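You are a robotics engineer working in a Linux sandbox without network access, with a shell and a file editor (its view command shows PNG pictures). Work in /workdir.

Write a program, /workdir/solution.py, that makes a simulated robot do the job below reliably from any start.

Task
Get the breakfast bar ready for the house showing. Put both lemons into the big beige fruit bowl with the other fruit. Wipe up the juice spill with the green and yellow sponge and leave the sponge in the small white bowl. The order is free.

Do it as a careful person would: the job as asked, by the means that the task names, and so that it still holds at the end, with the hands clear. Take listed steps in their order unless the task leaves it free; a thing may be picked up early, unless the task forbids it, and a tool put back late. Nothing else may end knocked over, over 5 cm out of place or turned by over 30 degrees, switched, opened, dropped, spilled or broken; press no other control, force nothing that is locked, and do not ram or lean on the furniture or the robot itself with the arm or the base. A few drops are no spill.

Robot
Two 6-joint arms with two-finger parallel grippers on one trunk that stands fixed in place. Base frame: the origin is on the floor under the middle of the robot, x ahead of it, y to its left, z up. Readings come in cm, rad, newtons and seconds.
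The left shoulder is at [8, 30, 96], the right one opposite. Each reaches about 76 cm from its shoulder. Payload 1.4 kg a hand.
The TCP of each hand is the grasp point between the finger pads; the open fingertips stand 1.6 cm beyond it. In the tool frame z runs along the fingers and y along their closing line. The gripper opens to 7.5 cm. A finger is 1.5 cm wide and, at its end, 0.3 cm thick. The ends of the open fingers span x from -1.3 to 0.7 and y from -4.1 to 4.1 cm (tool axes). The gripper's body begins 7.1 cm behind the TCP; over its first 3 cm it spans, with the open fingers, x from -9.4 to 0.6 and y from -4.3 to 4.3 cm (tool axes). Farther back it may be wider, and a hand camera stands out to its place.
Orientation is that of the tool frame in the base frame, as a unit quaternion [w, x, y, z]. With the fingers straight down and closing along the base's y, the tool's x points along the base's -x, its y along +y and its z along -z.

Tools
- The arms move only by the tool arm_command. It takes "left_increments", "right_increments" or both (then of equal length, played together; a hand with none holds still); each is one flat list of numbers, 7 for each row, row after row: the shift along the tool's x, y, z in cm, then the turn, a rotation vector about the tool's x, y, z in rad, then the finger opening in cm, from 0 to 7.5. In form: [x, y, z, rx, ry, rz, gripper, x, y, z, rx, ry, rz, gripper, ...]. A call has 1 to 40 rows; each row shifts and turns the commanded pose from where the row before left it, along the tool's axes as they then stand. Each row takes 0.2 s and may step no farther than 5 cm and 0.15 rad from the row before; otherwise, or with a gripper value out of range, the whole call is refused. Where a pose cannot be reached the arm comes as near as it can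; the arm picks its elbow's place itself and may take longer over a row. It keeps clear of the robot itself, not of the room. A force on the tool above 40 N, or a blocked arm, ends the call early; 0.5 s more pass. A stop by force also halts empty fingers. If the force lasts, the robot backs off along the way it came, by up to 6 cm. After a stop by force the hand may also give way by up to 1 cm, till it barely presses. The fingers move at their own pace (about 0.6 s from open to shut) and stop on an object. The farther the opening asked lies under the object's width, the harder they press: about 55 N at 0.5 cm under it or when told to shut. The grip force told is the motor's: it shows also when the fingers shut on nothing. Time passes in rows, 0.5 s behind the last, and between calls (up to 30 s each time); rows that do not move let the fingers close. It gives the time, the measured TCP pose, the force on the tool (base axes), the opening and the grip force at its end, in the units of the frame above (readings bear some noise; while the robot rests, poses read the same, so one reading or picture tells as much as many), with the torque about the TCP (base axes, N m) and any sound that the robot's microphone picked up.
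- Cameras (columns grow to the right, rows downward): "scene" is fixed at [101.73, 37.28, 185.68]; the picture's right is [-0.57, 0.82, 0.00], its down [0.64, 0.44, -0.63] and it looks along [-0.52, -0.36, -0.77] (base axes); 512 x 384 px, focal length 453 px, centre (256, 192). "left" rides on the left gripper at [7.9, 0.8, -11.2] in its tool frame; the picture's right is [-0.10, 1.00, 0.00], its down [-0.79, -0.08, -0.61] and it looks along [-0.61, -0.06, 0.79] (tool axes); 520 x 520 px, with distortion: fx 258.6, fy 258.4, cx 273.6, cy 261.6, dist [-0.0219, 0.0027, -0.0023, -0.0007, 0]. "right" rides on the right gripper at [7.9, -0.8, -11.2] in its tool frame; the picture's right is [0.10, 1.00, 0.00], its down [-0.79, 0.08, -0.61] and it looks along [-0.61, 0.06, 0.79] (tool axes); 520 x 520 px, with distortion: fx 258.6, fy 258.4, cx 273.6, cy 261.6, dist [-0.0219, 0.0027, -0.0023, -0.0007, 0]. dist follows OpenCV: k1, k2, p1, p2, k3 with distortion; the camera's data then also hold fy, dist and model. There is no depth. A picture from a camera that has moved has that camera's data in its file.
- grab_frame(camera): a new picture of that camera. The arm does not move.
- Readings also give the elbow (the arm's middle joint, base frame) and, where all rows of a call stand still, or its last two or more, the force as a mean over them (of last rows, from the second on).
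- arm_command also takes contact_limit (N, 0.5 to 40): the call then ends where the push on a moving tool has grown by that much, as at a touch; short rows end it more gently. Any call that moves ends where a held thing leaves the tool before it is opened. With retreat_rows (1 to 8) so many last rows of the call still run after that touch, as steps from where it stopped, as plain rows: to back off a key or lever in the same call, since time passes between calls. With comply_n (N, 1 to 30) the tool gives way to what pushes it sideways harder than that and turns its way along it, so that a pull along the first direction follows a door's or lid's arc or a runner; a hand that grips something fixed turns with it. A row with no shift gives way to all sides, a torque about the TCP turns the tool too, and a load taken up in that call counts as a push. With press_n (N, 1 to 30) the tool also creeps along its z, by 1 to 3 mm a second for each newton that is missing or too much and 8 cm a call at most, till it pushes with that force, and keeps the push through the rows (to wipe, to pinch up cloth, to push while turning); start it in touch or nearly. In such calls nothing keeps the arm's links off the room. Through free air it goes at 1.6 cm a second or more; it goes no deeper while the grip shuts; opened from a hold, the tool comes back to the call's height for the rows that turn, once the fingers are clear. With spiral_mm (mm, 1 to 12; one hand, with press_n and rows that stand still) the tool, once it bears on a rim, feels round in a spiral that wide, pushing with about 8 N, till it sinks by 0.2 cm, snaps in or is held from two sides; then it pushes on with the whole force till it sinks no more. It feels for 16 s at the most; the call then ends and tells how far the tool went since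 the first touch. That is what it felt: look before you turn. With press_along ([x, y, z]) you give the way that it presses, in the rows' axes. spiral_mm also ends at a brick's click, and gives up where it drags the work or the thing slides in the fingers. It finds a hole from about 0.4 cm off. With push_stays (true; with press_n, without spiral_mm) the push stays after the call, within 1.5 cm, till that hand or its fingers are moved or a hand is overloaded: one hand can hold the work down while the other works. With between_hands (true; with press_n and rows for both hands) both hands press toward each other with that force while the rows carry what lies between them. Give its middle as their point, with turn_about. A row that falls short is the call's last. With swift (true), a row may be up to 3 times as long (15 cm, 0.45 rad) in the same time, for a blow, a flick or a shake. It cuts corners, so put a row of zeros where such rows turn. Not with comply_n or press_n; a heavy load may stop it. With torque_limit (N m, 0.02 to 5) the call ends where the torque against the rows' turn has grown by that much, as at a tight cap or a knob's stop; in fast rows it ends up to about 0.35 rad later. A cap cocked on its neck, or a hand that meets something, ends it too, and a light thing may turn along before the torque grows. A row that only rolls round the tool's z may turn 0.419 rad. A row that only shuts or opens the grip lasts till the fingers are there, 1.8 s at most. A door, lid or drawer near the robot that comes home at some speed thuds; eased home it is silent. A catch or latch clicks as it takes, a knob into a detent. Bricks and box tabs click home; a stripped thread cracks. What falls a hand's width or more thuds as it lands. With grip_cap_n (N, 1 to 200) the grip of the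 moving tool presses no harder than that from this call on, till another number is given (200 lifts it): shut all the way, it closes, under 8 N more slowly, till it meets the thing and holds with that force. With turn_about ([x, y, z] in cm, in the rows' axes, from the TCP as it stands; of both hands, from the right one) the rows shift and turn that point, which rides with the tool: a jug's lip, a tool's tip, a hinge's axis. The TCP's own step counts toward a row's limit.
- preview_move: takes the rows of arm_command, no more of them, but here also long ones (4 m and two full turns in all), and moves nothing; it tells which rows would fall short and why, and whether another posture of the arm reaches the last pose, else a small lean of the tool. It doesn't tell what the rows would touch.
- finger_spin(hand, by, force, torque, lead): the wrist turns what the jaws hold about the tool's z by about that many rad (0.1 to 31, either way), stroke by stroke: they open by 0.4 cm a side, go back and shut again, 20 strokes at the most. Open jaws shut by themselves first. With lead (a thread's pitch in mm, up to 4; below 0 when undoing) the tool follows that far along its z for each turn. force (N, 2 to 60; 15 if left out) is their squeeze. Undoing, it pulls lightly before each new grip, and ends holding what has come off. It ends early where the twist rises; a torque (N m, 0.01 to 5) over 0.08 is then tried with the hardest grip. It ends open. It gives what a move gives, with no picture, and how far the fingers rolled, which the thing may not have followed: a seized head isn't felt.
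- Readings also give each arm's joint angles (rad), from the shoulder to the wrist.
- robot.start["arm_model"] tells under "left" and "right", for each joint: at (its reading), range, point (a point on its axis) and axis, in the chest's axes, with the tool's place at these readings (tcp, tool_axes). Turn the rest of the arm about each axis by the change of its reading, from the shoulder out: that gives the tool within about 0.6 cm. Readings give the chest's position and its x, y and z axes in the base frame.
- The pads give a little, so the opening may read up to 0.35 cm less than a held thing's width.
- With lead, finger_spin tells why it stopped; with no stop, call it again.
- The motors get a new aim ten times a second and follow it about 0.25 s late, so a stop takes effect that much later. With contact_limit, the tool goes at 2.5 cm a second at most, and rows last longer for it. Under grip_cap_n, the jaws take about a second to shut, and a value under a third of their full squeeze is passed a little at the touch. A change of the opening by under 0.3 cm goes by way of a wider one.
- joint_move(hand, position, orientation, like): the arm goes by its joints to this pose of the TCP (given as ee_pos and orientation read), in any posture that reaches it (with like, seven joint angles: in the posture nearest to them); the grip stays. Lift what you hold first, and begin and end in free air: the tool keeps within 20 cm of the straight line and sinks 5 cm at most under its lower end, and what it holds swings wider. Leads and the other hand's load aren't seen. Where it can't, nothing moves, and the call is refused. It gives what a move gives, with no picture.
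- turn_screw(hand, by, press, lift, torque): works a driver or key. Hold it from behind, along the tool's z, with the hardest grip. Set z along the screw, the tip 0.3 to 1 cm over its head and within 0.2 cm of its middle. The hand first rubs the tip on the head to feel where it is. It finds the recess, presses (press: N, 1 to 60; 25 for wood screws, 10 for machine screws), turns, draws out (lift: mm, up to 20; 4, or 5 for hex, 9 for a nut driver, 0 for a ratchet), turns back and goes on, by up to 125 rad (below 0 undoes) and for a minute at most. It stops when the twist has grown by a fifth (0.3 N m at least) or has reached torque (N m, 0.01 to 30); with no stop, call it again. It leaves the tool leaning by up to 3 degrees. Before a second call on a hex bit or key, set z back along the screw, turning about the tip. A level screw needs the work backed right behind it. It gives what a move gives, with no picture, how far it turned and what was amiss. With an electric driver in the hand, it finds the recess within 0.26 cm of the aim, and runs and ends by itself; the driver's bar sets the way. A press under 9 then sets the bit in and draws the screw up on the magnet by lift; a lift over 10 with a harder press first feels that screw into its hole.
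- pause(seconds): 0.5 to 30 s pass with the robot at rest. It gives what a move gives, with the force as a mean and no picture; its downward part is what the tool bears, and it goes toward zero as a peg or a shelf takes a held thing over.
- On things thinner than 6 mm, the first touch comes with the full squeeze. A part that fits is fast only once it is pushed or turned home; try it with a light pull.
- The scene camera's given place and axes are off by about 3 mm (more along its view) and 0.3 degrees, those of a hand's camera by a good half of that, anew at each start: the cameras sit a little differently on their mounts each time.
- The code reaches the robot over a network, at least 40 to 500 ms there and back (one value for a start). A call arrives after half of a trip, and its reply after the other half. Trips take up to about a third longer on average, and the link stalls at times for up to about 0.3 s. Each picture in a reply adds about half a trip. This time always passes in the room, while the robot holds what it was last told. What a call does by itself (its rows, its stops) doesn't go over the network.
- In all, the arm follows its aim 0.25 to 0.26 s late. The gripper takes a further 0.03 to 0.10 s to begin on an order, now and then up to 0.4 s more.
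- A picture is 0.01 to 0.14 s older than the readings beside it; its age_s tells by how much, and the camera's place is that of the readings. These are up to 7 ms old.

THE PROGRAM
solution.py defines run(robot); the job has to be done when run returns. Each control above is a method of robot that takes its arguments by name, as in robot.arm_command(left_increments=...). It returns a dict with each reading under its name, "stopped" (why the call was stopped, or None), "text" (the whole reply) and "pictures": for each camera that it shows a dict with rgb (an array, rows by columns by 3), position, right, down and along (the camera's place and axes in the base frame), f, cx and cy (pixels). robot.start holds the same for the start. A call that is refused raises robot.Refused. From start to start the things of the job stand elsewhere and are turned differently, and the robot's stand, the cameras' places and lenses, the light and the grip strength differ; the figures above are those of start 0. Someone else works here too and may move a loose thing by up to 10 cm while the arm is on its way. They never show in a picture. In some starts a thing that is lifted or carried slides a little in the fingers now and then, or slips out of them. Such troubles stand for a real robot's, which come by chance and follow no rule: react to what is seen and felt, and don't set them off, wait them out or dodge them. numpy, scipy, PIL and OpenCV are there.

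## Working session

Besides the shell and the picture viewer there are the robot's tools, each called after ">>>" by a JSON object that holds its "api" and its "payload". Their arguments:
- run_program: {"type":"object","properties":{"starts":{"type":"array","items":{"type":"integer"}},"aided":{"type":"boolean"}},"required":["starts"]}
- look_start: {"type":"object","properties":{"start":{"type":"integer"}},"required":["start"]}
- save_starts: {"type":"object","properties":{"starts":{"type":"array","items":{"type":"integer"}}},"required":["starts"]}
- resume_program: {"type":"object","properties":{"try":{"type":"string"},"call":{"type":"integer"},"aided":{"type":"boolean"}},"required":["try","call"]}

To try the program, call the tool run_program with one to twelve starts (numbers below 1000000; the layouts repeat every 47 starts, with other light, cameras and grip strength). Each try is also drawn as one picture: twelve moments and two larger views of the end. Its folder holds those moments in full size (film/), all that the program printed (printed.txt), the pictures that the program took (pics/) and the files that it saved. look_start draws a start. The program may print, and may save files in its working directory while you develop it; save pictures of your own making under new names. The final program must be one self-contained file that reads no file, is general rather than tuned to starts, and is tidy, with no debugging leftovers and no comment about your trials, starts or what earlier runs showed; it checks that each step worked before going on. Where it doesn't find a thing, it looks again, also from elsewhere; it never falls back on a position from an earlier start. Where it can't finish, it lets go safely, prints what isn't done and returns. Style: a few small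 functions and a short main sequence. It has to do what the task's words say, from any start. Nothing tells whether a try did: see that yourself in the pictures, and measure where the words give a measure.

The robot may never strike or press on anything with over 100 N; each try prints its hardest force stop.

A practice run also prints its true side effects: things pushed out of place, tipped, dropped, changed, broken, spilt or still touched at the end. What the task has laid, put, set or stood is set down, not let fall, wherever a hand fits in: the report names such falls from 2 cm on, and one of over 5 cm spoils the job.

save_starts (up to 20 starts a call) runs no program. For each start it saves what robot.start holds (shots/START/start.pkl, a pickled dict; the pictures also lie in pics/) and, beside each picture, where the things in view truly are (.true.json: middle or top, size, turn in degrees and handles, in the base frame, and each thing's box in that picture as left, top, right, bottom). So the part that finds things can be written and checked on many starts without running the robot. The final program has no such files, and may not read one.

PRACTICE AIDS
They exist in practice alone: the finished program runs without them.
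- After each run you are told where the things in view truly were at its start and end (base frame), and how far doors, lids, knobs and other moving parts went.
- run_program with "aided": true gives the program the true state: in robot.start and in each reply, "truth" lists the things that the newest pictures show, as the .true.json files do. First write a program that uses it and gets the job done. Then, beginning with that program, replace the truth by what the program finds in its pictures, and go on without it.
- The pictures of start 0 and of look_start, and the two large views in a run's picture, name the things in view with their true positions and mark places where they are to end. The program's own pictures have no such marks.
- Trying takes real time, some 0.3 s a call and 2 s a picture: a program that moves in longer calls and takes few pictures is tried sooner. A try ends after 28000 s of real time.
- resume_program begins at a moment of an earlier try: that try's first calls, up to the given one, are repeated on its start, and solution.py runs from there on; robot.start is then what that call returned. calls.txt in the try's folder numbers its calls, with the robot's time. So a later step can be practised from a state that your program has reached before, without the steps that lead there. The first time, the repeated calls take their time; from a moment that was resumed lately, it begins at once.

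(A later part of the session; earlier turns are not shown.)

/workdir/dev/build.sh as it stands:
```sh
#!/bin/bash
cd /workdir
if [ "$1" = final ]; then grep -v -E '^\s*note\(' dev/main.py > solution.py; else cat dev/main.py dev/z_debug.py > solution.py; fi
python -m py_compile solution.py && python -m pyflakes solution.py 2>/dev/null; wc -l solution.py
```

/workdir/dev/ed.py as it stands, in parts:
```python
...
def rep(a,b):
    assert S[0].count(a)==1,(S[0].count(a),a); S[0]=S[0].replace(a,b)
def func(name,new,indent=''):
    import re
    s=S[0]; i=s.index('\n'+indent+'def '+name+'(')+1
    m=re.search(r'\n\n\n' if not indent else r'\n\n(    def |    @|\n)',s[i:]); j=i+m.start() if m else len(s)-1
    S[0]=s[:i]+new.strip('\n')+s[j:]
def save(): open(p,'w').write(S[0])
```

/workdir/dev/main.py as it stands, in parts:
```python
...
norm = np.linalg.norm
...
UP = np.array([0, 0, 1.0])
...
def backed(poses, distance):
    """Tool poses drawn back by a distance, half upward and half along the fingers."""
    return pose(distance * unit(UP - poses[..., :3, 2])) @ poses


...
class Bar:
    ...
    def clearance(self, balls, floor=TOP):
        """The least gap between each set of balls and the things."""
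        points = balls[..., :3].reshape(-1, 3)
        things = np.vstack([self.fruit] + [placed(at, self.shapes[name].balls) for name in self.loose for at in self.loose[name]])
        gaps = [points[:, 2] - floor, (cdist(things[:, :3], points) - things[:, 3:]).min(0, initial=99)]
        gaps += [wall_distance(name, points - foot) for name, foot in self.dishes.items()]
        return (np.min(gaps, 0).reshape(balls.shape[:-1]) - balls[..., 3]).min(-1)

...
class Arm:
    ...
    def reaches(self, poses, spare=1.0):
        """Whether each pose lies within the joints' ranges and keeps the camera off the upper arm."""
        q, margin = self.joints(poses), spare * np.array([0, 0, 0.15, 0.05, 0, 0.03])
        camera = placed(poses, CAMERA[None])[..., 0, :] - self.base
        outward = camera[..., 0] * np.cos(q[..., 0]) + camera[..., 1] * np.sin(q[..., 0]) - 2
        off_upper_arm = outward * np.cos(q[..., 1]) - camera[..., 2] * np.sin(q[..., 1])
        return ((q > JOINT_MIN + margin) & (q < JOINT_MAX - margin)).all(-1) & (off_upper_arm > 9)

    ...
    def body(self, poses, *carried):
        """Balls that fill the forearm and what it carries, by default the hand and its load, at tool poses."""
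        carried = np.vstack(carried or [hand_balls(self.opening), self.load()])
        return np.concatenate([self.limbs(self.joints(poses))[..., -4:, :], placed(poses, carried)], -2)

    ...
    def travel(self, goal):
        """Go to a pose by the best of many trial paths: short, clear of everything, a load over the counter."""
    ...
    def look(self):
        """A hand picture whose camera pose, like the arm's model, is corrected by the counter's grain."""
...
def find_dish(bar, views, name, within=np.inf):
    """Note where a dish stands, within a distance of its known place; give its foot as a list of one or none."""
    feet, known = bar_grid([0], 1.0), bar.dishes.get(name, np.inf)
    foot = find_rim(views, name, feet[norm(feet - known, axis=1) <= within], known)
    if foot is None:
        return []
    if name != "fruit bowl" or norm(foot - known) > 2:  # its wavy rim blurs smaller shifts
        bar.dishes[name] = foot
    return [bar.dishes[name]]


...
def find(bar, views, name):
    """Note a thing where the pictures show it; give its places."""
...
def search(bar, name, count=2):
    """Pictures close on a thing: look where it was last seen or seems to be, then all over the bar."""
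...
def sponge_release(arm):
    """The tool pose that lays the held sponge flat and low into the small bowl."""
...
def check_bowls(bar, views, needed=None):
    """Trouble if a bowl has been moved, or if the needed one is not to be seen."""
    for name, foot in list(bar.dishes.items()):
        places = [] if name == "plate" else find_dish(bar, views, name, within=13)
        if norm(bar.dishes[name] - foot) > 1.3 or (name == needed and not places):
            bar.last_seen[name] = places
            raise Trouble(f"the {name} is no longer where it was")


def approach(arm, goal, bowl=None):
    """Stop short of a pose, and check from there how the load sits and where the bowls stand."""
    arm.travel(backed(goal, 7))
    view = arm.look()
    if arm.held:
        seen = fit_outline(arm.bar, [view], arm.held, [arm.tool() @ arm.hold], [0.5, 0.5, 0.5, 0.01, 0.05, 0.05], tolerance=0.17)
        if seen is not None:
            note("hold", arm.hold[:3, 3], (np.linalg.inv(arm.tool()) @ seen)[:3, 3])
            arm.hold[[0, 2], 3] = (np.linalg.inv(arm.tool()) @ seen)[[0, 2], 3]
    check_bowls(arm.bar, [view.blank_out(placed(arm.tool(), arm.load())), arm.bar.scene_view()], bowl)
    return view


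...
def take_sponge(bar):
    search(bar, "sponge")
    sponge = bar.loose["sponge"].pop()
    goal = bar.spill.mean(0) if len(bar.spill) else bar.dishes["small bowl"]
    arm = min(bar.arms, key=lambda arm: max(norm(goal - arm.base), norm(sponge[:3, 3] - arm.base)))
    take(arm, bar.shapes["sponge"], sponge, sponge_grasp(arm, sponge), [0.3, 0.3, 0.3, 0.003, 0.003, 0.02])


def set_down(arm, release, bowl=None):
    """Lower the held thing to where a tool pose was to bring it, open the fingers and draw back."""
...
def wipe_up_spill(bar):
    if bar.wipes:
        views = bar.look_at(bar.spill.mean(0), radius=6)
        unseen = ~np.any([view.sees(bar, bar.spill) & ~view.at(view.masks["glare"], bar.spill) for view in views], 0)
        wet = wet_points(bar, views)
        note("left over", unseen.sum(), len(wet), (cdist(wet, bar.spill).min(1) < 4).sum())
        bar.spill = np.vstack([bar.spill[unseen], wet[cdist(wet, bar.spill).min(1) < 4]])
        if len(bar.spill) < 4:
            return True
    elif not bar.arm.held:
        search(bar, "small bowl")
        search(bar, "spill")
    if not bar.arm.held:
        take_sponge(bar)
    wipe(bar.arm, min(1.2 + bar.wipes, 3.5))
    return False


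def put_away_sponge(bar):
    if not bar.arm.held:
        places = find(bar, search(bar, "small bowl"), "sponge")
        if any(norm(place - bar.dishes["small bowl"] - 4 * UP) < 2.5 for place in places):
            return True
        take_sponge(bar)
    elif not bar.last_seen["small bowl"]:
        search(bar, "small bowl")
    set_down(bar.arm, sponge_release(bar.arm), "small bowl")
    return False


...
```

View /tmp/m.png

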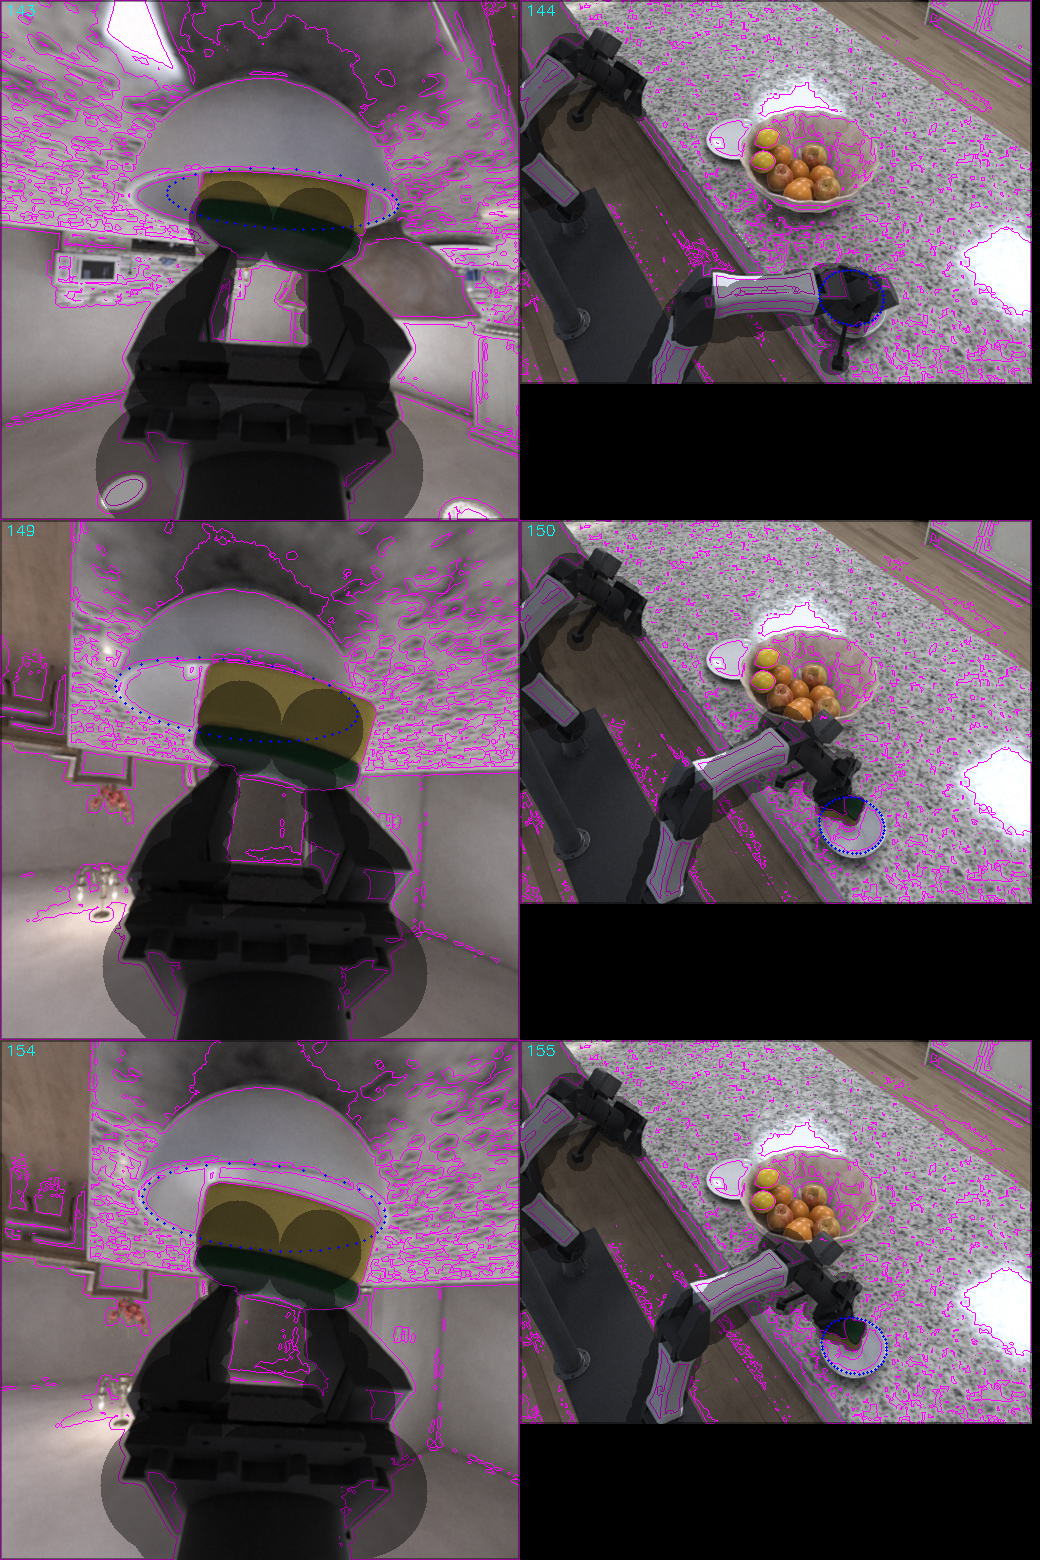

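```bash
cd /workdir && for s in 4 49 96 54 6; do echo "### $s"; grep -v -E "calib|jump|grab_fr|^\s*$" runs/017_start$s/printed.txt | awk '/hollows/{p=1} /=====/{p=0} p' | cut -c1-190 | grep -v dish; done | head -150
```

```text
### 4
    hollows [[-10.5, 7.3, 11.9], [-11.8, -1.5, 10.7], [2.0, 10.5, 8.8], [0.5, -0.2, 10.4], [-3.5, -11.5, 10.8], [10.0, 0.0, 8.1], [7.8, -6.8, 8.4]]
    plan 2.57 3.65 [ 55.57  12.3  105.44] y [0.19 0.97 0.16] z [ 0.78 -0.05 -0.62] gap 0.4
#45 l n=14 t=104.3 [53.32, 13.01, 112.62] F[-9.2, 4.7, -10.0] o=5.11 g=26.0 
    q [-0.46  0.39  1.    0.87  0.36 -0.03] true [ 52.11  12.83 112.7 ] lag [-0.42  0.34  0.96]
    fit lemon [ 52.17  12.55 112.72] [ 0.96 -0.15 -0.24] 110 [0.06 0.15 0.37] [ 0.02 -0.26 -0.12  0.   -0.1  -0.01]
    hold [-0.23 -0.   -0.  ] [-0.12 -0.26  0.05]
#48 l n=6 t=107.8 [55.69, 12.49, 108.3] F[2.8, -1.8, 4.0] o=5.11 g=26.3 
    q [-0.44  0.46  1.07  0.76  0.33 -0.01] true [ 54.53  12.25 108.37] lag [ 0.03 -0.1   0.56]
#49 l n=1 t=108.7 [55.72, 12.47, 107.73] F[2.5, -1.3, 2.4] o=5.11 g=25.8 
    q [-0.44  0.46  1.09  0.75  0.33 -0.01] true [ 54.54  12.23 107.82] lag [ 0.04 -0.09 -0.11]
#50 l n=5 t=110.3 [56.75, 12.42, 105.5] F[2.3, -1.3, 1.9] o=5.11 g=26.1 
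    q [-0.43  0.48  1.15  0.66  0.31 -0.02] true [ 55.62  12.14 105.7 ] lag [ 0.03 -0.15  0.14]
#52 l n=1 t=111.7 [56.89, 12.55, 105.56] F[0.8, 0.0, 1.1] o=6.34 g=0.6 
#53 pause t=113.2 o=6.34 g=0.8 o=7.51 g=0.0
#54 l n=8 t=115.5 [54.22, 12.66, 110.84] F[-0.3, -0.3, -2.4] o=6.32 g=0.1 
    q [-0.45  0.43  1.    0.86  0.33 -0.01] true [ 53.04  12.46 111.02] lag [ 0.5  -0.01 -0.84]
#55 l n=1 t=116.3 [53.8, 12.67, 112.04] F[-1.6, 1.2, -2.6] o=6.32 g=0.1 
    q [-0.46  0.44  0.94  0.91  0.33 -0.  ] true [ 52.58  12.39 112.12] lag [-0.06 -0.07  0.42]
#56 l n=1 t=117.3 [53.77, 12.68, 112.08] F[0.2, 1.2, -1.7] o=7.51 g=0.0 
#57 pause t=118.9 o=7.51 g=0.0 o=7.51 g=0.1
    hollows [[-12.0, -1.2, 11.0], [-7.0, 12.0, 14.3], [2.5, 10.5, 9.0], [0.0, 0.0, 10.0], [-4.0, -11.5, 11.0], [9.8, -0.2, 7.8], [7.5, -6.8, 8.1]]
    plan 4.14 5.2 [ 54.     4.48 104.91] y [ 0.21  0.96 -0.19] z [ 0.71 -0.29 -0.64] gap 0.41
#83 l n=16 t=174.5 [52.47, 6.2, 111.82] F[-2.5, 1.5, -3.2] o=5.08 g=27.2 
    q [-0.5   0.45  0.93  0.88  0.16  0.26] true [ 51.21   5.79 111.93] lag [-0.04  0.21  0.68]
    fit lemon [ 51.46   5.96 112.73] [ 0.98 -0.2   0.03] 113 [0.06 0.09 1.44] [ 0.01 -0.    0.12  0.   -0.01  0.01]
    hold [-0.57 -0.   -0.26] [-0.67 -0.   -0.33]
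#86 l n=6 t=177.6 [54.18, 4.92, 107.57] F[-4.0, 2.0, -1.1] o=5.08 g=27.7 
    q [-0.49  0.49  1.04  0.74  0.11  0.27] true [ 53.01   4.65 107.83] lag [-0.   -0.2   0.77]
#87 l n=1 t=178.4 [54.43, 4.82, 107.1] F[-5.4, 2.8, -2.6] o=5.08 g=27.1 
    q [-0.49  0.49  1.06  0.71  0.12  0.27] true [ 53.23   4.51 107.3 ] lag [ 0.22 -0.3   0.09]
#88 l n=1 t=179.2 [54.5, 4.93, 107.08] F[-4.2, 2.4, -3.8] o=5.08 g=27.5 
    q [-0.49  0.49  1.06  0.72  0.11  0.27] true [ 53.29   4.65 107.32] lag [ 0.24 -0.14  0.22]
#89 l n=6 t=181.1 [55.31, 4.96, 105.12] F[1.8, -1.4, 3.2] o=5.08 g=27.1 
    q [-0.48  0.51  1.11  0.65  0.11  0.27] true [ 54.12   4.65 105.36] lag [0.13 0.19 0.57]
#90 l n=1 t=181.9 [55.37, 4.92, 104.92] F[1.5, -0.6, 2.3] o=5.08 g=27.5 
    q [-0.48  0.51  1.11  0.65  0.11  0.27] true [ 54.14   4.64 105.14] lag [0.12 0.15 0.24]
#91 l n=1 t=182.7 [55.42, 4.83, 104.62] F[-3.5, 3.0, -2.1] o=5.08 g=27.7 
    q [-0.48  0.52  1.11  0.65  0.11  0.27] true [ 54.21   4.58 104.84] lag [ 0.19  0.09 -0.02]
#93 l n=1 t=184.0 [55.32, 4.68, 104.57] F[-3.4, 2.5, -1.9] o=6.26 g=0.2 
#94 pause t=185.6 o=6.26 g=0.0 o=7.51 g=0.0
#95 l n=8 t=187.8 [52.47, 5.9, 108.79] F[-0.9, 1.4, -4.3] o=6.26 g=0.0 
    q [-0.49  0.5   0.93  0.92  0.11  0.26] true [ 51.26   5.66 108.98] lag [ 0.02  0.09 -2.15]
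#96 l n=2 t=188.8 [52.33, 5.89, 110.58] F[-5.6, 3.5, -6.5] o=6.26 g=0.0 
    q [-0.49  0.48  0.91  0.91  0.11  0.27] true [ 51.13   5.6  110.81] lag [-0.12  0.02  0.12]
#97 l n=1 t=189.9 [52.29, 5.84, 110.69] F[-0.9, 1.5, -3.5] o=7.47 g=0.1 
#98 pause t=191.5 o=7.47 g=0.1 o=7.51 g=0.1
### 49
    hollows [[-11.0, 6.5, 12.3], [-12.5, -1.8, 12.0], [1.2, 10.0, 8.1], [-0.2, -0.5, 10.2], [-4.0, -11.2, 10.9], [9.5, -0.2, 7.5], [7.2, -6.8, 7.9]]
    plan 2.2 3.92 [ 56.12  12.96 105.74] y [0.17 0.97 0.16] z [ 0.78 -0.04 -0.62] gap 0.26
#44 l n=14 t=106.9 [53.28, 13.25, 112.84] F[-8.8, 6.2, -9.9] o=5.14 g=27.1 
    q [-0.43  0.39  0.97  0.91  0.28  0.01] true [ 52.59  13.29 113.  ] lag [-0.48  0.19  0.95]
    fit lemon [ 52.61  12.98 113.24] [ 0.92 -0.09 -0.39] 120 [0.08 0.13 0.84] [-0.01 -0.25  0.01  0.   -0.04 -0.  ]
    hold [-0.28 -0.   -0.11] [-0.28 -0.25 -0.12]
#47 l n=6 t=110.3 [55.58, 12.96, 108.0] F[0.9, -1.1, 2.9] o=5.14 g=27.1 
    q [-0.41  0.44  1.09  0.76  0.26  0.03] true [ 54.92  12.95 108.2 ] lag [-0.13 -0.07  0.22]
#48 l n=6 t=112.1 [56.81, 12.97, 105.74] F[-1.0, -0.6, 1.3] o=5.14 g=27.7 
    q [-0.4   0.47  1.15  0.68  0.25  0.03] true [ 56.19  12.96 105.93] lag [0.06 0.   0.2 ]
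#50 l n=1 t=113.5 [56.97, 12.92, 105.87] F[-1.6, 0.3, -0.4] o=6.35 g=0.8 
#51 pause t=115.1 o=6.35 g=1.1 o=7.5 g=0.1
#52 l n=7 t=117.2 [54.39, 13.15, 110.99] F[-3.8, 2.7, -5.9] o=6.34 g=0.0 
    q [-0.41  0.44  0.96  0.89  0.25  0.03] true [ 53.75  13.12 111.09] lag [ 0.67  0.02 -0.94]
#53 l n=1 t=118.0 [53.94, 13.07, 111.79] F[-4.4, 3.1, -6.1] o=6.34 g=0.0 
    q [-0.42  0.43  0.95  0.91  0.26  0.03] true [ 53.26  13.1  111.96] lag [ 0.04 -0.01  0.11]
#54 l n=1 t=119.2 [53.96, 13.11, 111.77] F[0.0, 0.4, 0.5] o=7.5 g=0.0 
#55 pause t=120.8 o=7.5 g=0.1 o=7.5 g=0.0
    hollows [[-12.5, -2.0, 11.7], [1.5, 10.7, 9.1], [-0.2, -0.2, 10.1], [-4.0, -11.5, 11.1], [9.5, 0.0, 7.5], [7.0, -7.0, 7.9]]
    plan 5.19 6.26 [ 54.39   3.37 105.3 ] y [ 0.36  0.87 -0.34] z [ 0.6  -0.5  -0.62] gap 0.4
#81 l n=16 t=177.9 [52.38, 5.55, 112.17] F[-9.6, 4.4, -8.1] o=5.16 g=27.7 
    q [-0.39  0.47  0.9   0.89 -0.23  0.25] true [ 51.83   5.49 112.16] lag [-0.21  0.19  0.55]
    fit lemon [ 52.19   5.76 113.15] [ 0.93 -0.38 -0.01] 115 [0.06 0.09 0.22] [-0.   -0.14  0.17  0.   -0.01  0.  ]
    hold [-0.86 -0.   -0.5 ] [-0.99 -0.14 -0.61]
#84 l n=6 t=181.0 [53.77, 3.99, 108.06] F[-0.6, 0.2, 1.0] o=5.16 g=28.5 
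    q [-0.4   0.52  1.    0.76 -0.26  0.27] true [ 53.43   4.07 107.97] lag [-0.1   0.07  0.58]
#85 l n=1 t=182.0 [53.93, 3.82, 107.43] F[-9.6, 4.6, -5.9] o=5.16 g=28.5 
    q [-0.4   0.52  1.02  0.74 -0.26  0.27] true [ 53.57   3.88 107.37] lag [ 0.07 -0.13 -0.14]
#86 l n=5 t=183.6 [54.77, 3.41, 105.42] F[0.5, 0.0, 1.1] o=5.16 g=28.3 
    q [-0.4   0.55  1.06  0.67 -0.26  0.28] true [ 54.44   3.48 105.33] lag [0.08 0.17 0.19]
#87 l n=1 t=184.5 [54.71, 3.26, 105.12] F[0.4, 1.1, 1.6] o=5.16 g=27.9 
    q [-0.4   0.55  1.08  0.66 -0.26  0.28] true [ 54.32   3.28 104.98] lag [-0.06 -0.06 -0.2 ]
#89 l n=1 t=185.9 [54.92, 3.23, 105.22] F[2.3, 0.0, 1.9] o=6.37 g=0.3 
#90 pause t=187.5 o=6.36 g=0.5 o=7.5 g=0.0
#91 l n=8 t=189.7 [52.68, 4.65, 110.77] F[2.4, -2.2, -0.4] o=6.36 g=0.1 
    q [-0.39  0.51  0.89  0.88 -0.27  0.27] true [ 52.31   4.74 110.66] lag [ 0.29 -0.51 -0.78]
#92 l n=1 t=190.5 [52.45, 5.01, 111.42] F[-3.8, 0.3, -4.5] o=6.36 g=0.0 
    q [-0.39  0.5   0.88  0.9  -0.28  0.26] true [ 52.04   5.08 111.33] lag [-0.03 -0.07  0.04]
#93 l n=1 t=191.5 [52.36, 5.0, 111.62] F[5.2, -1.3, 1.5] o=7.46 g=0.0 
#94 pause t=193.1 o=7.46 g=0.0 o=7.5 g=0.0
### 96
    hollows [[-10.0, 7.2, 11.5], [-12.0, -1.5, 10.8], [2.5, 10.2, 8.7], [1.2, 5.2, 11.3], [0.5, 0.0, 10.3], [-3.5, -11.5, 10.8], [10.2, -0.2, 8.3], [7.8, -6.8, 8.4]]
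    plan 2.08 3.95 [ 56.28  13.79 104.76] y [0.19 0.96 0.18] z [ 0.71 -0.01 -0.71] gap 0.27
#45 l n=13 t=111.4 [54.02, 13.77, 111.68] F[-10.1, 4.3, -9.0] o=5.05 g=27.1 
    q [-0.41  0.56  0.7   1.12  0.27  0.01] true [ 53.48  14.08 112.16] lag [-0.14  0.25  0.93]
    fit lemon [ 53.7   13.59 112.61] [ 0.89 -0.08 -0.45] 97 [0.05 0.09 0.21] [-0.03 -0.34  0.07 -0.   -0.    0.  ]
    hold [-0.55  0.   -0.08] [-0.6  -0.34 -0.14]
#48 l n=6 t=114.8 [55.67, 13.39, 106.27] F[8.9, -5.4, 4.5] o=5.05 g=26.6 
    q [-0.4   0.58  0.87  0.97  0.25  0.02] true [ 55.13  13.67 106.7 ] lag [-0.21 -0.15 -0.29]
#49 l n=1 t=115.7 [55.9, 13.47, 106.26] F[-1.6, 0.2, -3.1] o=5.05 g=26.5 
    q [-0.39  0.58  0.87  0.96  0.24  0.02] true [ 55.35  13.76 106.7 ] lag [ 0.05 -0.03 -0.23]
#50 l n=1 t=116.7 [55.96, 13.41, 106.44] F[10.3, -5.4, 4.5] o=5.05 g=26.3 
    q [-0.39  0.58  0.87  0.96  0.23  0.02] true [ 55.4   13.73 106.83] lag [ 0.06 -0.08 -0.11]
#51 l n=5 t=118.4 [56.77, 13.48, 105.01] F[-3.2, 0.2, -1.6] o=5.05 g=27.1 
    q [-0.38  0.58  0.93  0.89  0.23  0.02] true [ 56.27  13.84 105.49] lag [-0.02  0.03  0.81]
#53 l n=1 t=120.1 [57.09, 13.36, 105.01] F[4.4, -3.0, 2.5] o=6.26 g=0.1 
#54 pause t=121.8 o=6.26 g=0.1 o=7.5 g=0.0
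#55 l n=7 t=124.0 [54.16, 13.7, 110.94] F[-7.7, 4.8, -8.1] o=6.26 g=0.0 
    q [-0.4   0.59  0.66  1.15  0.24  0.03] true [ 53.6   14.09 111.38] lag [-0.02  0.24  0.23]
#56 l n=1 t=126.0 [54.15, 13.82, 111.16] F[-0.7, 0.3, -0.3] o=7.47 g=0.1 
#57 pause t=127.7 o=7.47 g=0.1 o=7.5 g=0.0
    hollows [[-11.8, -1.2, 10.6], [3.0, 10.5, 9.1], [0.2, -0.2, 10.2], [-3.2, -11.5, 10.7], [10.2, -0.2, 8.3], [8.0, -6.2, 8.2]]
    plan 3.24 5.89 [ 53.72   4.31 103.87] y [ 0.32  0.88 -0.34] z [ 0.53 -0.47 -0.71] gap 0.27
#82 l n=16 t=182.9 [52.11, 6.39, 110.58] F[-9.1, 3.8, -7.9] o=5.21 g=28.6 
    q [-0.38  0.61  0.67  1.11 -0.24  0.25] true [ 51.49   6.51 110.8 ] lag [-0.24  0.42  0.46]
    fit lemon [ 51.8    6.51 111.25] [ 0.93 -0.36 -0.07] 110 [0.05 0.07 0.34] [ 0.   -0.05  0.02  0.   -0.03  0.  ]
    hold [-0.51  0.   -0.13] [-0.53 -0.05 -0.14]
#85 l n=6 t=186.5 [53.73, 4.8, 106.69] F[-0.6, -0.5, 0.8] o=5.21 g=28.2 
    q [-0.39  0.63  0.81  0.96 -0.25  0.26] true [ 53.11   4.93 106.92] lag [ 0.1  -0.01  0.75]
#86 l n=1 t=187.4 [54.0, 4.63, 106.27] F[4.6, -1.0, 4.2] o=5.21 g=28.1 
    q [-0.39  0.63  0.83  0.93 -0.26  0.26] true [ 53.33   4.72 106.46] lag [ 0.31 -0.22  0.15]
#87 l n=1 t=188.4 [54.05, 4.76, 106.26] F[0.9, -0.3, -0.5] o=5.21 g=27.8 
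    q [-0.38  0.64  0.82  0.94 -0.27  0.26] true [ 53.44   4.86 106.46] lag [ 0.37 -0.04  0.23]
#88 l n=6 t=190.3 [54.74, 4.28, 104.17] F[9.9, -2.6, 3.9] o=5.21 g=27.9 
    q [-0.39  0.63  0.92  0.83 -0.27  0.26] true [ 54.09   4.35 104.27] lag [0.37 0.04 0.41]
#89 l n=1 t=191.2 [54.77, 4.28, 104.05] F[-8.9, 3.7, -5.1] o=5.21 g=28.5 
    q [-0.39  0.64  0.91  0.84 -0.26  0.27] true [ 54.12   4.34 104.24] lag [0.33 0.02 0.3 ]
#90 l n=1 t=192.1 [54.81, 4.26, 103.87] F[0.7, 0.9, -0.3] o=5.21 g=27.9 
    q [-0.39  0.64  0.92  0.83 -0.26  0.27] true [ 54.13   4.33 104.07] lag [0.33 0.02 0.14]
#92 l n=1 t=193.8 [54.27, 4.48, 103.5] F[4.1, -0.7, 2.2] o=6.42 g=1.1 
#93 pause t=195.5 o=6.42 g=1.0 o=7.5 g=0.1
#94 l n=8 t=197.8 [51.55, 5.51, 109.17] F[6.2, -2.3, 3.4] o=6.42 g=0.1 
    q [-0.38  0.66  0.62  1.17 -0.29  0.26] true [ 50.94   5.63 109.32] lag [-0.78 -0.45 -1.01]
#95 l n=2 t=199.1 [51.92, 5.42, 109.84] F[-8.2, 3.4, -5.5] o=6.42 g=0.0 
    q [-0.38  0.66  0.6   1.16 -0.29  0.26] true [ 51.33   5.49 110.09] lag [-0.24 -0.5  -0.03]
#96 l n=1 t=200.0 [52.29, 5.93, 110.1] F[-0.8, -0.9, -1.5] o=6.42 g=0.0 
    q [-0.37  0.66  0.6   1.16 -0.28  0.26] true [ 51.63   5.99 110.25] lag [-0.01  0.02 -0.02]
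#97 l n=1 t=200.9 [52.32, 5.93, 110.2] F[-2.4, 1.2, -1.7] o=7.5 g=0.0 
#98 pause t=202.6 o=7.5 g=0.1 o=7.5 g=0.2
### 54
    hollows [[-10.2, 7.2, 11.6], [-12.0, -1.5, 10.8], [2.2, 10.5, 8.9], [1.0, 6.0, 11.3], [0.2, 0.2, 10.1], [-3.5, -11.2, 10.6], [9.8, -0.2, 7.9], [7.8, -6.2, 8.0]]
    plan 3.54 5.58 [ 54.33  12.6  104.77] y [0.21 0.96 0.18] z [ 0.71 -0.02 -0.71] gap 0.18
#43 l n=13 t=128.3 [52.66, 13.56, 112.82] F[5.8, -2.4, 4.7] o=5.17 g=28.1 
    q [-0.44  0.53  0.7   1.15  0.31  0.01] true [ 51.34  13.15 112.66] lag [-0.32  0.49  1.42]
    fit lemon [ 51.63  13.06 112.86] [ 0.94 -0.15 -0.32] 106 [0.1  0.14 0.23] [ 0.07 -0.13 -0.33  0.   -0.24 -0.02]
    hold [-0.56 -0.   -0.22] [-0.29 -0.13 -0.02]
#46 l n=6 t=133.5 [54.36, 12.56, 107.24] F[-4.6, 0.9, -3.9] o=5.17 g=27.7 
    q [-0.44  0.57  0.85  1.02  0.29  0.02] true [ 53.24  12.26 107.05] lag [-0.18 -0.29 -0.36]
#47 l n=1 t=134.8 [54.6, 12.64, 107.41] F[-0.1, -0.9, -0.5] o=5.17 g=28.5 
    q [-0.43  0.57  0.84  1.02  0.29  0.02] true [ 53.44  12.34 107.23] lag [ 0.05 -0.15 -0.1 ]
#48 l n=5 t=137.0 [55.72, 12.83, 104.84] F[10.4, -5.4, 5.9] o=5.17 g=28.1 
    q [-0.42  0.56  0.97  0.89  0.27  0.02] true [ 54.57  12.53 104.72] lag [ 0.2   0.01 -0.37]
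```

```bash
cd /workdir/dev && cp main.py old/main_017.py && python - <<'E'
from ed import *
rep('''    arm.travel(backed(goal, 7))
    view = arm.look()''','''    stops = np.array([backed(goal, distance) for distance in (7, 10)])
    gaps = arm.bar.clearance(arm.body(stops))
    arm.travel(stops[(gaps.clip(0, 3) * arm.reaches(stops)).argmax()])
    view = arm.look()''')
rep('''    if name != "fruit bowl" or norm(foot - known) > 2:  # its wavy rim blurs smaller shifts
''','''    if norm(foot - known) > 2 or (len(views) > 2 and name != "fruit bowl"):  # few views or a wavy rim blur small shifts
''')
rep('''        if norm(bar.dishes[name] - foot) > 1.3 or (name == needed and not places):''','''        if norm(bar.dishes[name] - foot) > 0 or (name == needed and not places):''')
func('put_away_sponge','''def put_away_sponge(bar):
    views = search(bar, "small bowl")
    if not bar.arm.held:
        if any(norm(place - bar.dishes["small bowl"] - 4 * UP) < 2.5 for place in find(bar, views, "sponge")):
            return True
        take_sponge(bar)
    set_down(bar.arm, sponge_release(bar.arm), "small bowl")
    return False
''','')
rep('''        if len(bar.spill) < 4:
''','''        if len(bar.spill) < (4 if bar.wipes > 1 else 1):
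''')
save()
E
cat ed.py; diff main.py old/main_017.py; ./build.sh
```

```text
p='/workdir/dev/main.py'; S=[open(p).read()]
def rep(a,b):
    assert S[0].count(a)==1,(S[0].count(a),a); S[0]=S[0].replace(a,b)
def func(name,new,indent=''):
    import re
    s=S[0]; i=s.index('\n'+indent+'def '+name+'(')+1
    m=re.search(r'\n\n\n' if not indent else r'\n\n(    def |    @|\n)',s[i:]); j=i+m.start() if m else len(s)-1
    S[0]=s[:i]+new.strip('\n')+s[j:]
def save(): open(p,'w').write(S[0])
629c629
<     if norm(foot - known) > 2 or (len(views) > 2 and name != "fruit bowl"):  # few views or a wavy rim blur small shifts
---
>     if name != "fruit bowl" or norm(foot - known) > 2:  # its wavy rim blurs smaller shifts
905c905
<         if norm(bar.dishes[name] - foot) > 0 or (name == needed and not places):
---
>         if norm(bar.dishes[name] - foot) > 1.3 or (name == needed and not places):
912,914c912
<     stops = np.array([backed(goal, distance) for distance in (7, 10)])
<     gaps = arm.bar.clearance(arm.body(stops))
<     arm.travel(stops[(gaps.clip(0, 3) * arm.reaches(stops)).argmax()])
---
>     arm.travel(backed(goal, 7))
1040c1038
<         if len(bar.spill) < (4 if bar.wipes > 1 else 1):
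---
>         if len(bar.spill) < 4:
1052d1049
<     views = search(bar, "small bowl")
1054c1051,1052
<         if any(norm(place - bar.dishes["small bowl"] - 4 * UP) < 2.5 for place in find(bar, views, "sponge")):
---
>         places = find(bar, search(bar, "small bowl"), "sponge")
>         if any(norm(place - bar.dishes["small bowl"] - 4 * UP) < 2.5 for place in places):
1056a1055,1056
>     elif not bar.last_seen["small bowl"]:
>         search(bar, "small bowl")
1163 solution.py
```

```bash
cd /workdir/dev && python - <<'E'
from ed import *
rep("norm(bar.dishes[name] - foot) > 0 or","norm(bar.dishes[name] - foot) > 2 or")
save()
E
./build.sh; python -c "
print([47*k+l for k,l in zip((1,213,1977,5003,311,7777,42,905,15000,20011,64,8888),(14,0,1,3,5,8,9,10,12,16,17,18))])"
```

```text
1163 solution.py
[61, 10011, 92920, 235144, 14622, 365527, 1983, 42545, 705012, 940533, 3025, 417754]
```

>>> {"api": "run_program", "payload": {"starts": [61,10011,92920,235144,14622,365527,1983,42545,705012,940533,3025,417754], "aided": true}}

```text
start 61: the program ran to its end; ended at 420 s after 174 calls; force stops 0; side effects: none; picture: runs/018_start61/film.png
truly, at the start (base frame, cm): lemon middle [55.2, 33.7, 96.2], turned 63.0 degrees; fruit bowl middle [67.0, 1.0, 100.5], turned 90.0 degrees; lemon middle [64.5, 31.8, 95.8], turned 140.0 degrees; sponge middle [53.9, -24.8, 94.1]; cereal bowl middle [51.9, -38.6, 95.9], turned -12.0 degrees; side plate middle [61.0, 31.0, 93.5], turned 90.0 degrees; orange middle [59.2, -5.5, 101.8], turned 22.0 degrees; orange middle [62.8, 10.1, 101.6], turned -53.0 degrees; apple middle [59.3, 3.7, 100.0], turned -152.0 degrees; orange middle [65.9, 5.4, 97.7], turned 90.0 degrees; orange middle [63.5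, -1.5, 97.5], turned 132.0 degrees
truly, at the end (base frame, cm): lemon middle [56.4, 8.0, 104.4], turned 54.0 degrees; fruit bowl middle [67.0, 1.0, 100.5], turned 90.0 degrees; lemon middle [61.3, 13.6, 106.5], turned 116.0 degrees; sponge middle [52.0, -38.7, 96.5]; cereal bowl middle [51.9, -38.6, 95.9], turned -12.0 degrees; side plate middle [61.0, 31.0, 93.5], turned 90.0 degrees; orange middle [62.9, 10.1, 101.6], turned -52.0 degrees; orange middle [59.1, -5.5, 101.8], turned 22.0 degrees

start 10011: the program ran to its end; ended at 390 s after 169 calls; force stops 0; side effects: none; picture: runs/018_start10011/film.png
truly, at the start (base frame, cm): lemon middle [55.2, 33.7, 96.2], turned 63.0 degrees; fruit bowl middle [67.0, 1.0, 100.5], turned 90.0 degrees; lemon middle [64.5, 31.8, 95.8], turned 140.0 degrees; sponge middle [48.1, -26.6, 94.1]; cereal bowl middle [54.6, -41.9, 95.9], turned -106.0 degrees; side plate middle [61.0, 31.0, 93.5], turned 90.0 degrees; orange middle [59.2, -5.5, 101.8], turned 22.0 degrees; orange middle [62.8, 10.1, 101.6], turned -53.0 degrees; apple middle [59.3, 3.7, 100.0], turned -152.0 degrees; orange middle [65.9, 5.4, 97.7], turned 90.0 degrees; orange middle [63.5, -1.5, 97.5], turned 132.0 degrees
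truly, at the end (base frame, cm): lemon middle [56.4, 8.0, 104.6], turned 74.0 degrees; fruit bowl middle [67.0, 1.0, 100.5], turned 90.0 degrees; lemon middle [55.1, -0.3, 103.4], turned 118.0 degrees; sponge middle [54.8, -41.9, 96.5]; cereal bowl middle [54.6, -41.9, 95.9], turned -106.0 degrees; side plate middle [61.0, 31.0, 93.5], turned 90.0 degrees; orange middle [62.9, 10.2, 101.6], turned -52.0 degrees; orange middle [59.2, -5.6, 101.7], turned 22.0 degrees

start 92920: the program ran to its end; ended at 417 s after 169 calls; force stops 0; side effects: lemon was let fall 2 cm into its place; picture: runs/018_start92920/film.png
truly, at the start (base frame, cm): lemon middle [55.2, 33.7, 96.2], turned 63.0 degrees; fruit bowl middle [67.0, 1.0, 100.5], turned 90.0 degrees; lemon middle [64.5, 31.8, 95.8], turned 140.0 degrees; sponge middle [55.9, -25.3, 94.1]; cereal bowl middle [57.1, -43.1, 95.9], turned 53.0 degrees; side plate middle [61.0, 31.0, 93.5], turned 90.0 degrees; orange middle [62.8, 10.1, 101.6], turned -53.0 degrees; orange middle [59.2, -5.5, 101.8], turned 22.0 degrees; apple middle [59.3, 3.7, 100.0], turned -152.0 degrees; orange middle [65.9, 5.4, 97.7], turned 90.0 degrees; orange middle [63.5, -1.5, 97.5], turned 132.0 degrees
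truly, at the end (base frame, cm): lemon middle [56.5, 8.3, 104.5], turned 57.0 degrees; fruit bowl middle [67.0, 1.0, 100.5], turned 90.0 degrees; lemon middle [55.2, -0.2, 103.4], turned 86.0 degrees; sponge middle [57.1, -43.0, 96.5]; cereal bowl middle [57.1, -43.1, 95.9], turned 53.0 degrees; side plate middle [61.0, 31.0, 93.5], turned 90.0 degrees; orange middle [62.9, 10.1, 101.6], turned -52.0 degrees; orange middle [59.2, -5.6, 101.8], turned 21.0 degrees; apple middle [59.4, 3.8, 100.0], turned -152.0 degrees

start 235144: the program ran to its end; ended at 403 s after 165 calls; force stops 0; side effects: none; picture: runs/018_start235144/film.png
truly, at the start (base frame, cm): lemon middle [60.2, 33.7, 96.2], turned 63.0 degrees; fruit bowl middle [72.0, 1.0, 100.5], turned 90.0 degrees; lemon middle [69.5, 31.8, 95.8], turned 140.0 degrees; sponge middle [53.9, -23.4, 94.1]; cereal bowl middle [61.8, -46.7, 95.9], turned 113.0 degrees; orange middle [64.2, -5.5, 101.8], turned 22.0 degrees; orange middle [68.5, -1.5, 97.5], turned 132.0 degrees; side plate middle [66.0, 31.0, 93.5], turned 90.0 degrees; apple middle [72.9, -6.9, 99.6], turned -100.0 degrees; apple middle [64.3, 3.7, 100.0], turned -152.0 degrees
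truly, at the end (base frame, cm): lemon middle [61.9, 8.0, 104.8], turned 68.0 degrees; fruit bowl middle [72.0, 1.0, 100.5], turned 90.0 degrees; lemon middle [67.4, 13.7, 106.6], turned 104.0 degrees; sponge middle [62.1, -46.8, 96.6]; cereal bowl middle [61.8, -46.7, 95.9], turned 113.0 degrees; side plate middle [66.0, 31.0, 93.5], turned 90.0 degrees

start 14622: the program ran to its end; ended at 391 s after 164 calls; force stops 0; side effects: none; picture: runs/018_start14622/film.png
truly, at the start (base frame, cm): lemon middle [45.2, 43.7, 96.2], turned 63.0 degrees; fruit bowl middle [57.0, 11.0, 100.5], turned 90.0 degrees; lemon middle [54.5, 41.8, 95.8], turned 140.0 degrees; sponge middle [43.0, -13.0, 94.1]; cereal bowl middle [45.9, -40.7, 95.9], turned -175.0 degrees; side plate middle [51.0, 41.0, 93.5], turned 90.0 degrees; orange middle [52.8, 20.1, 101.6], turned -53.0 degrees; apple middle [49.3, 13.7, 100.0], turned -152.0 degrees; orange middle [55.9, 15.4, 97.7], turned 90.0 degrees
truly, at the end (base frame, cm): lemon middle [46.5, 18.3, 104.2], turned 37.0 degrees; fruit bowl middle [57.0, 11.0, 100.5], turned 90.0 degrees; lemon middle [57.1, 11.1, 102.4], turned 61.0 degrees; sponge middle [45.8, -40.5, 96.5]; cereal bowl middle [45.9, -40.7, 95.9], turned -175.0 degrees; side plate middle [51.0, 41.0, 93.5], turned 90.0 degrees; orange middle [53.0, 20.2, 101.6], turned -52.0 degrees; apple middle [49.4, 13.8, 100.0], turned -153.0 degrees; orange middle [56.0, 15.4, 97.7], turned 90.0 degrees; orange middle [49.1, 4.5, 101.8], turned 21.0 degrees; orange middle [53.5, 8.5, 97.5], turned 132.0 degrees; apple middle [63.0, 16.3, 99.4], turned -51.0 degrees; orange middle [60.8, 9.4, 97.6], turned 166.0 degrees; apple middle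 [57.9, 3.1, 99.6], turned -100.0 degrees

start 365527: the program ran to its end; ended at 439 s after 170 calls; force stops 0; side effects: none; picture: runs/018_start365527/film.png
truly, at the start (base frame, cm): lemon middle [45.2, 33.7, 96.2], turned 63.0 degrees; fruit bowl middle [57.0, 1.0, 100.5], turned 90.0 degrees; lemon middle [54.5, 31.8, 95.8], turned 140.0 degrees; sponge middle [37.0, -23.9, 94.1]; cereal bowl middle [49.7, -51.8, 95.9], turned -141.0 degrees; side plate middle [51.0, 31.0, 93.5], turned 90.0 degrees
truly, at the end (base frame, cm): lemon middle [46.5, 8.4, 104.1], turned 31.0 degrees; fruit bowl middle [57.0, 1.0, 100.5], turned 90.0 degrees; lemon middle [57.1, 1.0, 102.4], turned 23.0 degrees; sponge middle [49.4, -51.8, 96.5]; cereal bowl middle [49.3, -51.7, 95.9], turned -148.0 degrees; side plate middle [51.0, 31.0, 93.5], turned 90.0 degrees; orange middle [53.1, 10.2, 101.6], turned -50.0 degrees; orange middle [49.2, -5.5, 101.8], turned 21.0 degrees; apple middle [49.4, 3.8, 100.0], turned -154.0 degrees; orange middle [56.0, 5.4, 97.7], turned 89.0 degrees; apple middle [57.9, -6.9, 99.6], turned -100.0 degrees; orange middle [53.5, -1.6, 97.5], turned 132.0 degrees

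start 1983: the program ran to its end; ended at 386 s after 176 calls; force stops 0; side effects: none; picture: runs/018_start1983/film.png
truly, at the start (base frame, cm): lemon middle [50.2, 33.7, 96.2], turned 63.0 degrees; fruit bowl middle [62.0, 1.0, 100.5], turned 90.0 degrees; lemon middle [59.5, 31.8, 95.8], turned 140.0 degrees; sponge middle [48.9, -25.3, 94.1]; cereal bowl middle [47.9, -48.3, 95.9], turned 119.0 degrees; side plate middle [56.0, 31.0, 93.5], turned 90.0 degrees; orange middle [54.2, -5.5, 101.8], turned 22.0 degrees; orange middle [58.5, -1.5, 97.5], turned 132.0 degrees; apple middle [62.9, -6.9, 99.6], turned -100.0 degrees; apple middle [54.3, 3.7, 100.0], turned -152.0 degrees; orange middle [60.9, 5.4, 97.7], turned 90.0 degrees; orange middle [65.8, -0.6, 97.6], turned 167.0 degrees
truly, at the end (base frame, cm): lemon middle [51.5, 8.3, 104.2], turned 37.0 degrees; fruit bowl middle [62.0, 1.0, 100.5], turned 90.0 degrees; lemon middle [57.5, 13.7, 106.8], turned 99.0 degrees; sponge middle [47.7, -49.1, 96.6]; cereal bowl middle [47.5, -49.1, 95.9], turned 112.0 degrees; side plate middle [56.0, 31.0, 93.5], turned 90.0 degrees; orange middle [58.0, 10.2, 101.6], turned -52.0 degrees; orange middle [54.1, -5.5, 101.7], turned 22.0 degrees; apple middle [54.4, 3.8, 100.0], turned -153.0 degrees

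start 42545: the program ran to its end; ended at 343 s after 165 calls; force stops 0; side effects: none; picture: runs/018_start42545/film.png
truly, at the start (base frame, cm): lemon middle [45.2, 53.7, 96.2], turned 63.0 degrees; fruit bowl middle [57.0, 21.0, 100.5], turned 90.0 degrees; lemon middle [54.5, 51.8, 95.8], turned 140.0 degrees; sponge middle [45.2, -6.9, 94.1]; cereal bowl middle [53.8, -30.0, 95.9], turned 133.0 degrees; side plate middle [51.0, 51.0, 93.5], turned 90.0 degrees; orange middle [52.8, 30.1, 101.6], turned -53.0 degrees; apple middle [49.3, 23.7, 100.0], turned -152.0 degrees; orange middle [55.9, 25.4, 97.7], turned 90.0 degrees
truly, at the end (base frame, cm): lemon middle [56.5, 21.2, 102.6], turned 68.0 degrees; fruit bowl middle [57.0, 21.0, 100.5], turned 90.0 degrees; lemon middle [46.7, 28.1, 104.6], turned 89.0 degrees; sponge middle [53.9, -29.8, 96.6]; cereal bowl middle [53.8, -30.0, 95.9], turned 133.0 degrees; orange middle [52.9, 30.1, 101.6], turned -53.0 degrees; apple middle [49.3, 23.7, 100.0], turned -152.0 degrees; orange middle [49.1, 14.5, 101.7], turned 22.0 degrees; orange middle [56.0, 25.4, 97.7], turned 90.0 degrees; side plate middle [51.0, 51.0, 93.5], turned 90.0 degrees; orange middle [53.5, 18.5, 97.5], turned 132.0 degrees; apple middle [63.0, 26.3, 99.4], turned -50.0 degrees; orange middle [60.8, 19.4, 97.6], turned 167.0 degrees; apple middle [57.9, 13.1, 99.6], turned -100.0 degrees

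start 705012: the program ran to its end; ended at 367 s after 166 calls; force stops 0; side effects: none; picture: runs/018_start705012/film.png
truly, at the start (base frame, cm): lemon middle [45.2, 43.7, 96.2], turned 63.0 degrees; fruit bowl middle [57.0, 11.0, 100.5], turned 90.0 degrees; lemon middle [54.5, 41.8, 95.8], turned 140.0 degrees; sponge middle [41.0, -13.4, 94.1]; cereal bowl middle [59.0, -33.6, 95.9], turned -47.0 degrees; side plate middle [51.0, 41.0, 93.5], turned 90.0 degrees; orange middle [52.8, 20.1, 101.6], turned -53.0 degrees; apple middle [49.3, 13.7, 100.0], turned -152.0 degrees
truly, at the end (base frame, cm): lemon middle [57.7, 15.3, 103.6], turned 76.0 degrees; fruit bowl middle [57.0, 11.0, 100.5], turned 90.0 degrees; lemon middle [46.8, 18.3, 104.5], turned 87.0 degrees; sponge middle [59.2, -33.7, 96.5]; cereal bowl middle [59.0, -33.6, 95.9], turned -47.0 degrees; side plate middle [51.0, 41.0, 93.5], turned 90.0 degrees; orange middle [52.9, 20.1, 101.6], turned -52.0 degrees; apple middle [49.3, 13.8, 100.0], turned -152.0 degrees; orange middle [56.0, 15.4, 97.7], turned 90.0 degrees; orange middle [49.1, 4.5, 101.7], turned 22.0 degrees; orange middle [53.5, 8.5, 97.5], turned 132.0 degrees; apple middle [63.0, 16.3, 99.4], turned -50.0 degrees; orange middle [60.8, 9.4, 97.6], turned 167.0 degrees

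start 940533: the program ran to its end; ended at 361 s after 160 calls; force stops 0; side effects: none; picture: runs/018_start940533/film.png
truly, at the start (base frame, cm): lemon middle [45.2, 43.7, 96.2], turned 63.0 degrees; fruit bowl middle [57.0, 11.0, 100.5], turned 90.0 degrees; lemon middle [54.5, 41.8, 95.8], turned 140.0 degrees; sponge middle [37.1, -19.7, 94.1]; cereal bowl middle [55.4, -36.6, 95.9], turned 82.0 degrees; side plate middle [51.0, 41.0, 93.5], turned 90.0 degrees; orange middle [52.8, 20.1, 101.6], turned -53.0 degrees; apple middle [49.3, 13.7, 100.0], turned -152.0 degrees
truly, at the end (base frame, cm): lemon middle [46.7, 18.8, 104.1], turned 15.0 degrees; fruit bowl middle [57.0, 11.0, 100.5], turned 90.0 degrees; lemon middle [45.0, 9.7, 102.9], turned 130.0 degrees; sponge middle [55.5, -36.6, 96.5]; cereal bowl middle [55.4, -36.6, 95.9], turned 82.0 degrees; side plate middle [51.0, 41.0, 93.5], turned 90.0 degrees; orange middle [53.2, 20.3, 101.6], turned -49.0 degrees; apple middle [49.5, 13.8, 100.0], turned -154.0 degrees; orange middle [56.0, 15.4, 97.7], turned 88.0 degrees; orange middle [49.2, 4.5, 101.7], turned 21.0 degrees; orange middle [53.5, 8.5, 97.5], turned 132.0 degrees; apple middle [63.0, 16.3, 99.4], turned -49.0 degrees; orange middle [60.8, 9.4, 97.6], turned 167.0 degrees; apple middle [57.9, 3.1, 99.6], turned -100.0 degrees

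start 3025: the program ran to its end; ended at 375 s after 158 calls; force stops 0; side effects: none; picture: runs/018_start3025/film.png
truly, at the start (base frame, cm): lemon middle [45.2, 43.7, 96.2], turned 63.0 degrees; fruit bowl middle [57.0, 11.0, 100.5], turned 90.0 degrees; lemon middle [54.5, 41.8, 95.8], turned 140.0 degrees; sponge middle [41.0, -15.1, 94.1]; cereal bowl middle [49.1, -39.8, 95.9], turned -154.0 degrees; side plate middle [51.0, 41.0, 93.5], turned 90.0 degrees; orange middle [52.8, 20.1, 101.6], turned -53.0 degrees; apple middle [49.3, 13.7, 100.0], turned -152.0 degrees
truly, at the end (base frame, cm): lemon middle [46.6, 18.6, 104.1], turned 20.0 degrees; fruit bowl middle [57.0, 11.0, 100.5], turned 90.0 degrees; lemon middle [45.0, 9.6, 102.9], turned 130.0 degrees; sponge middle [49.2, -39.8, 96.5]; cereal bowl middle [49.1, -39.8, 95.9], turned -154.0 degrees; side plate middle [51.0, 41.0, 93.5], turned 90.0 degrees; orange middle [53.1, 20.2, 101.6], turned -50.0 degrees; apple middle [49.4, 13.8, 100.0], turned -153.0 degrees; orange middle [56.0, 15.4, 97.7], turned 89.0 degrees; orange middle [49.2, 4.4, 101.8], turned 21.0 degrees; orange middle [53.5, 8.5, 97.5], turned 132.0 degrees; apple middle [63.0, 16.3, 99.4], turned -50.0 degrees; orange middle [60.8, 9.4, 97.6], turned 166.0 degrees

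start 417754: the program ran to its end; ended at 328 s after 158 calls; force stops 0; side effects: none; picture: runs/018_start417754/film.png
truly, at the start (base frame, cm): lemon middle [45.2, 33.7, 96.2], turned 63.0 degrees; fruit bowl middle [57.0, 1.0, 100.5], turned 90.0 degrees; lemon middle [54.5, 31.8, 95.8], turned 140.0 degrees; sponge middle [35.8, -22.8, 94.1]; cereal bowl middle [46.7, -45.1, 95.9], turned 124.0 degrees; side plate middle [51.0, 31.0, 93.5], turned 90.0 degrees; orange middle [52.8, 10.1, 101.6], turned -53.0 degrees
truly, at the end (base frame, cm): lemon middle [46.6, 8.4, 104.1], turned 56.0 degrees; fruit bowl middle [57.0, 1.0, 100.5], turned 90.0 degrees; lemon middle [45.0, -0.2, 103.0], turned 130.0 degrees; sponge middle [46.8, -45.1, 96.5]; cereal bowl middle [46.7, -45.1, 95.9], turned 124.0 degrees; side plate middle [51.0, 31.0, 93.5], turned 90.0 degrees; orange middle [53.2, 10.3, 101.6], turned -49.0 degrees; orange middle [49.2, -5.5, 101.7], turned 22.0 degrees; apple middle [49.5, 3.8, 100.0], turned -154.0 degrees; apple middle [57.9, -6.9, 99.6], turned -100.0 degrees; orange middle [56.0, 5.4, 97.7], turned 87.0 degrees; orange middle [53.5, -1.5, 97.5], turned 132.0 degrees
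```

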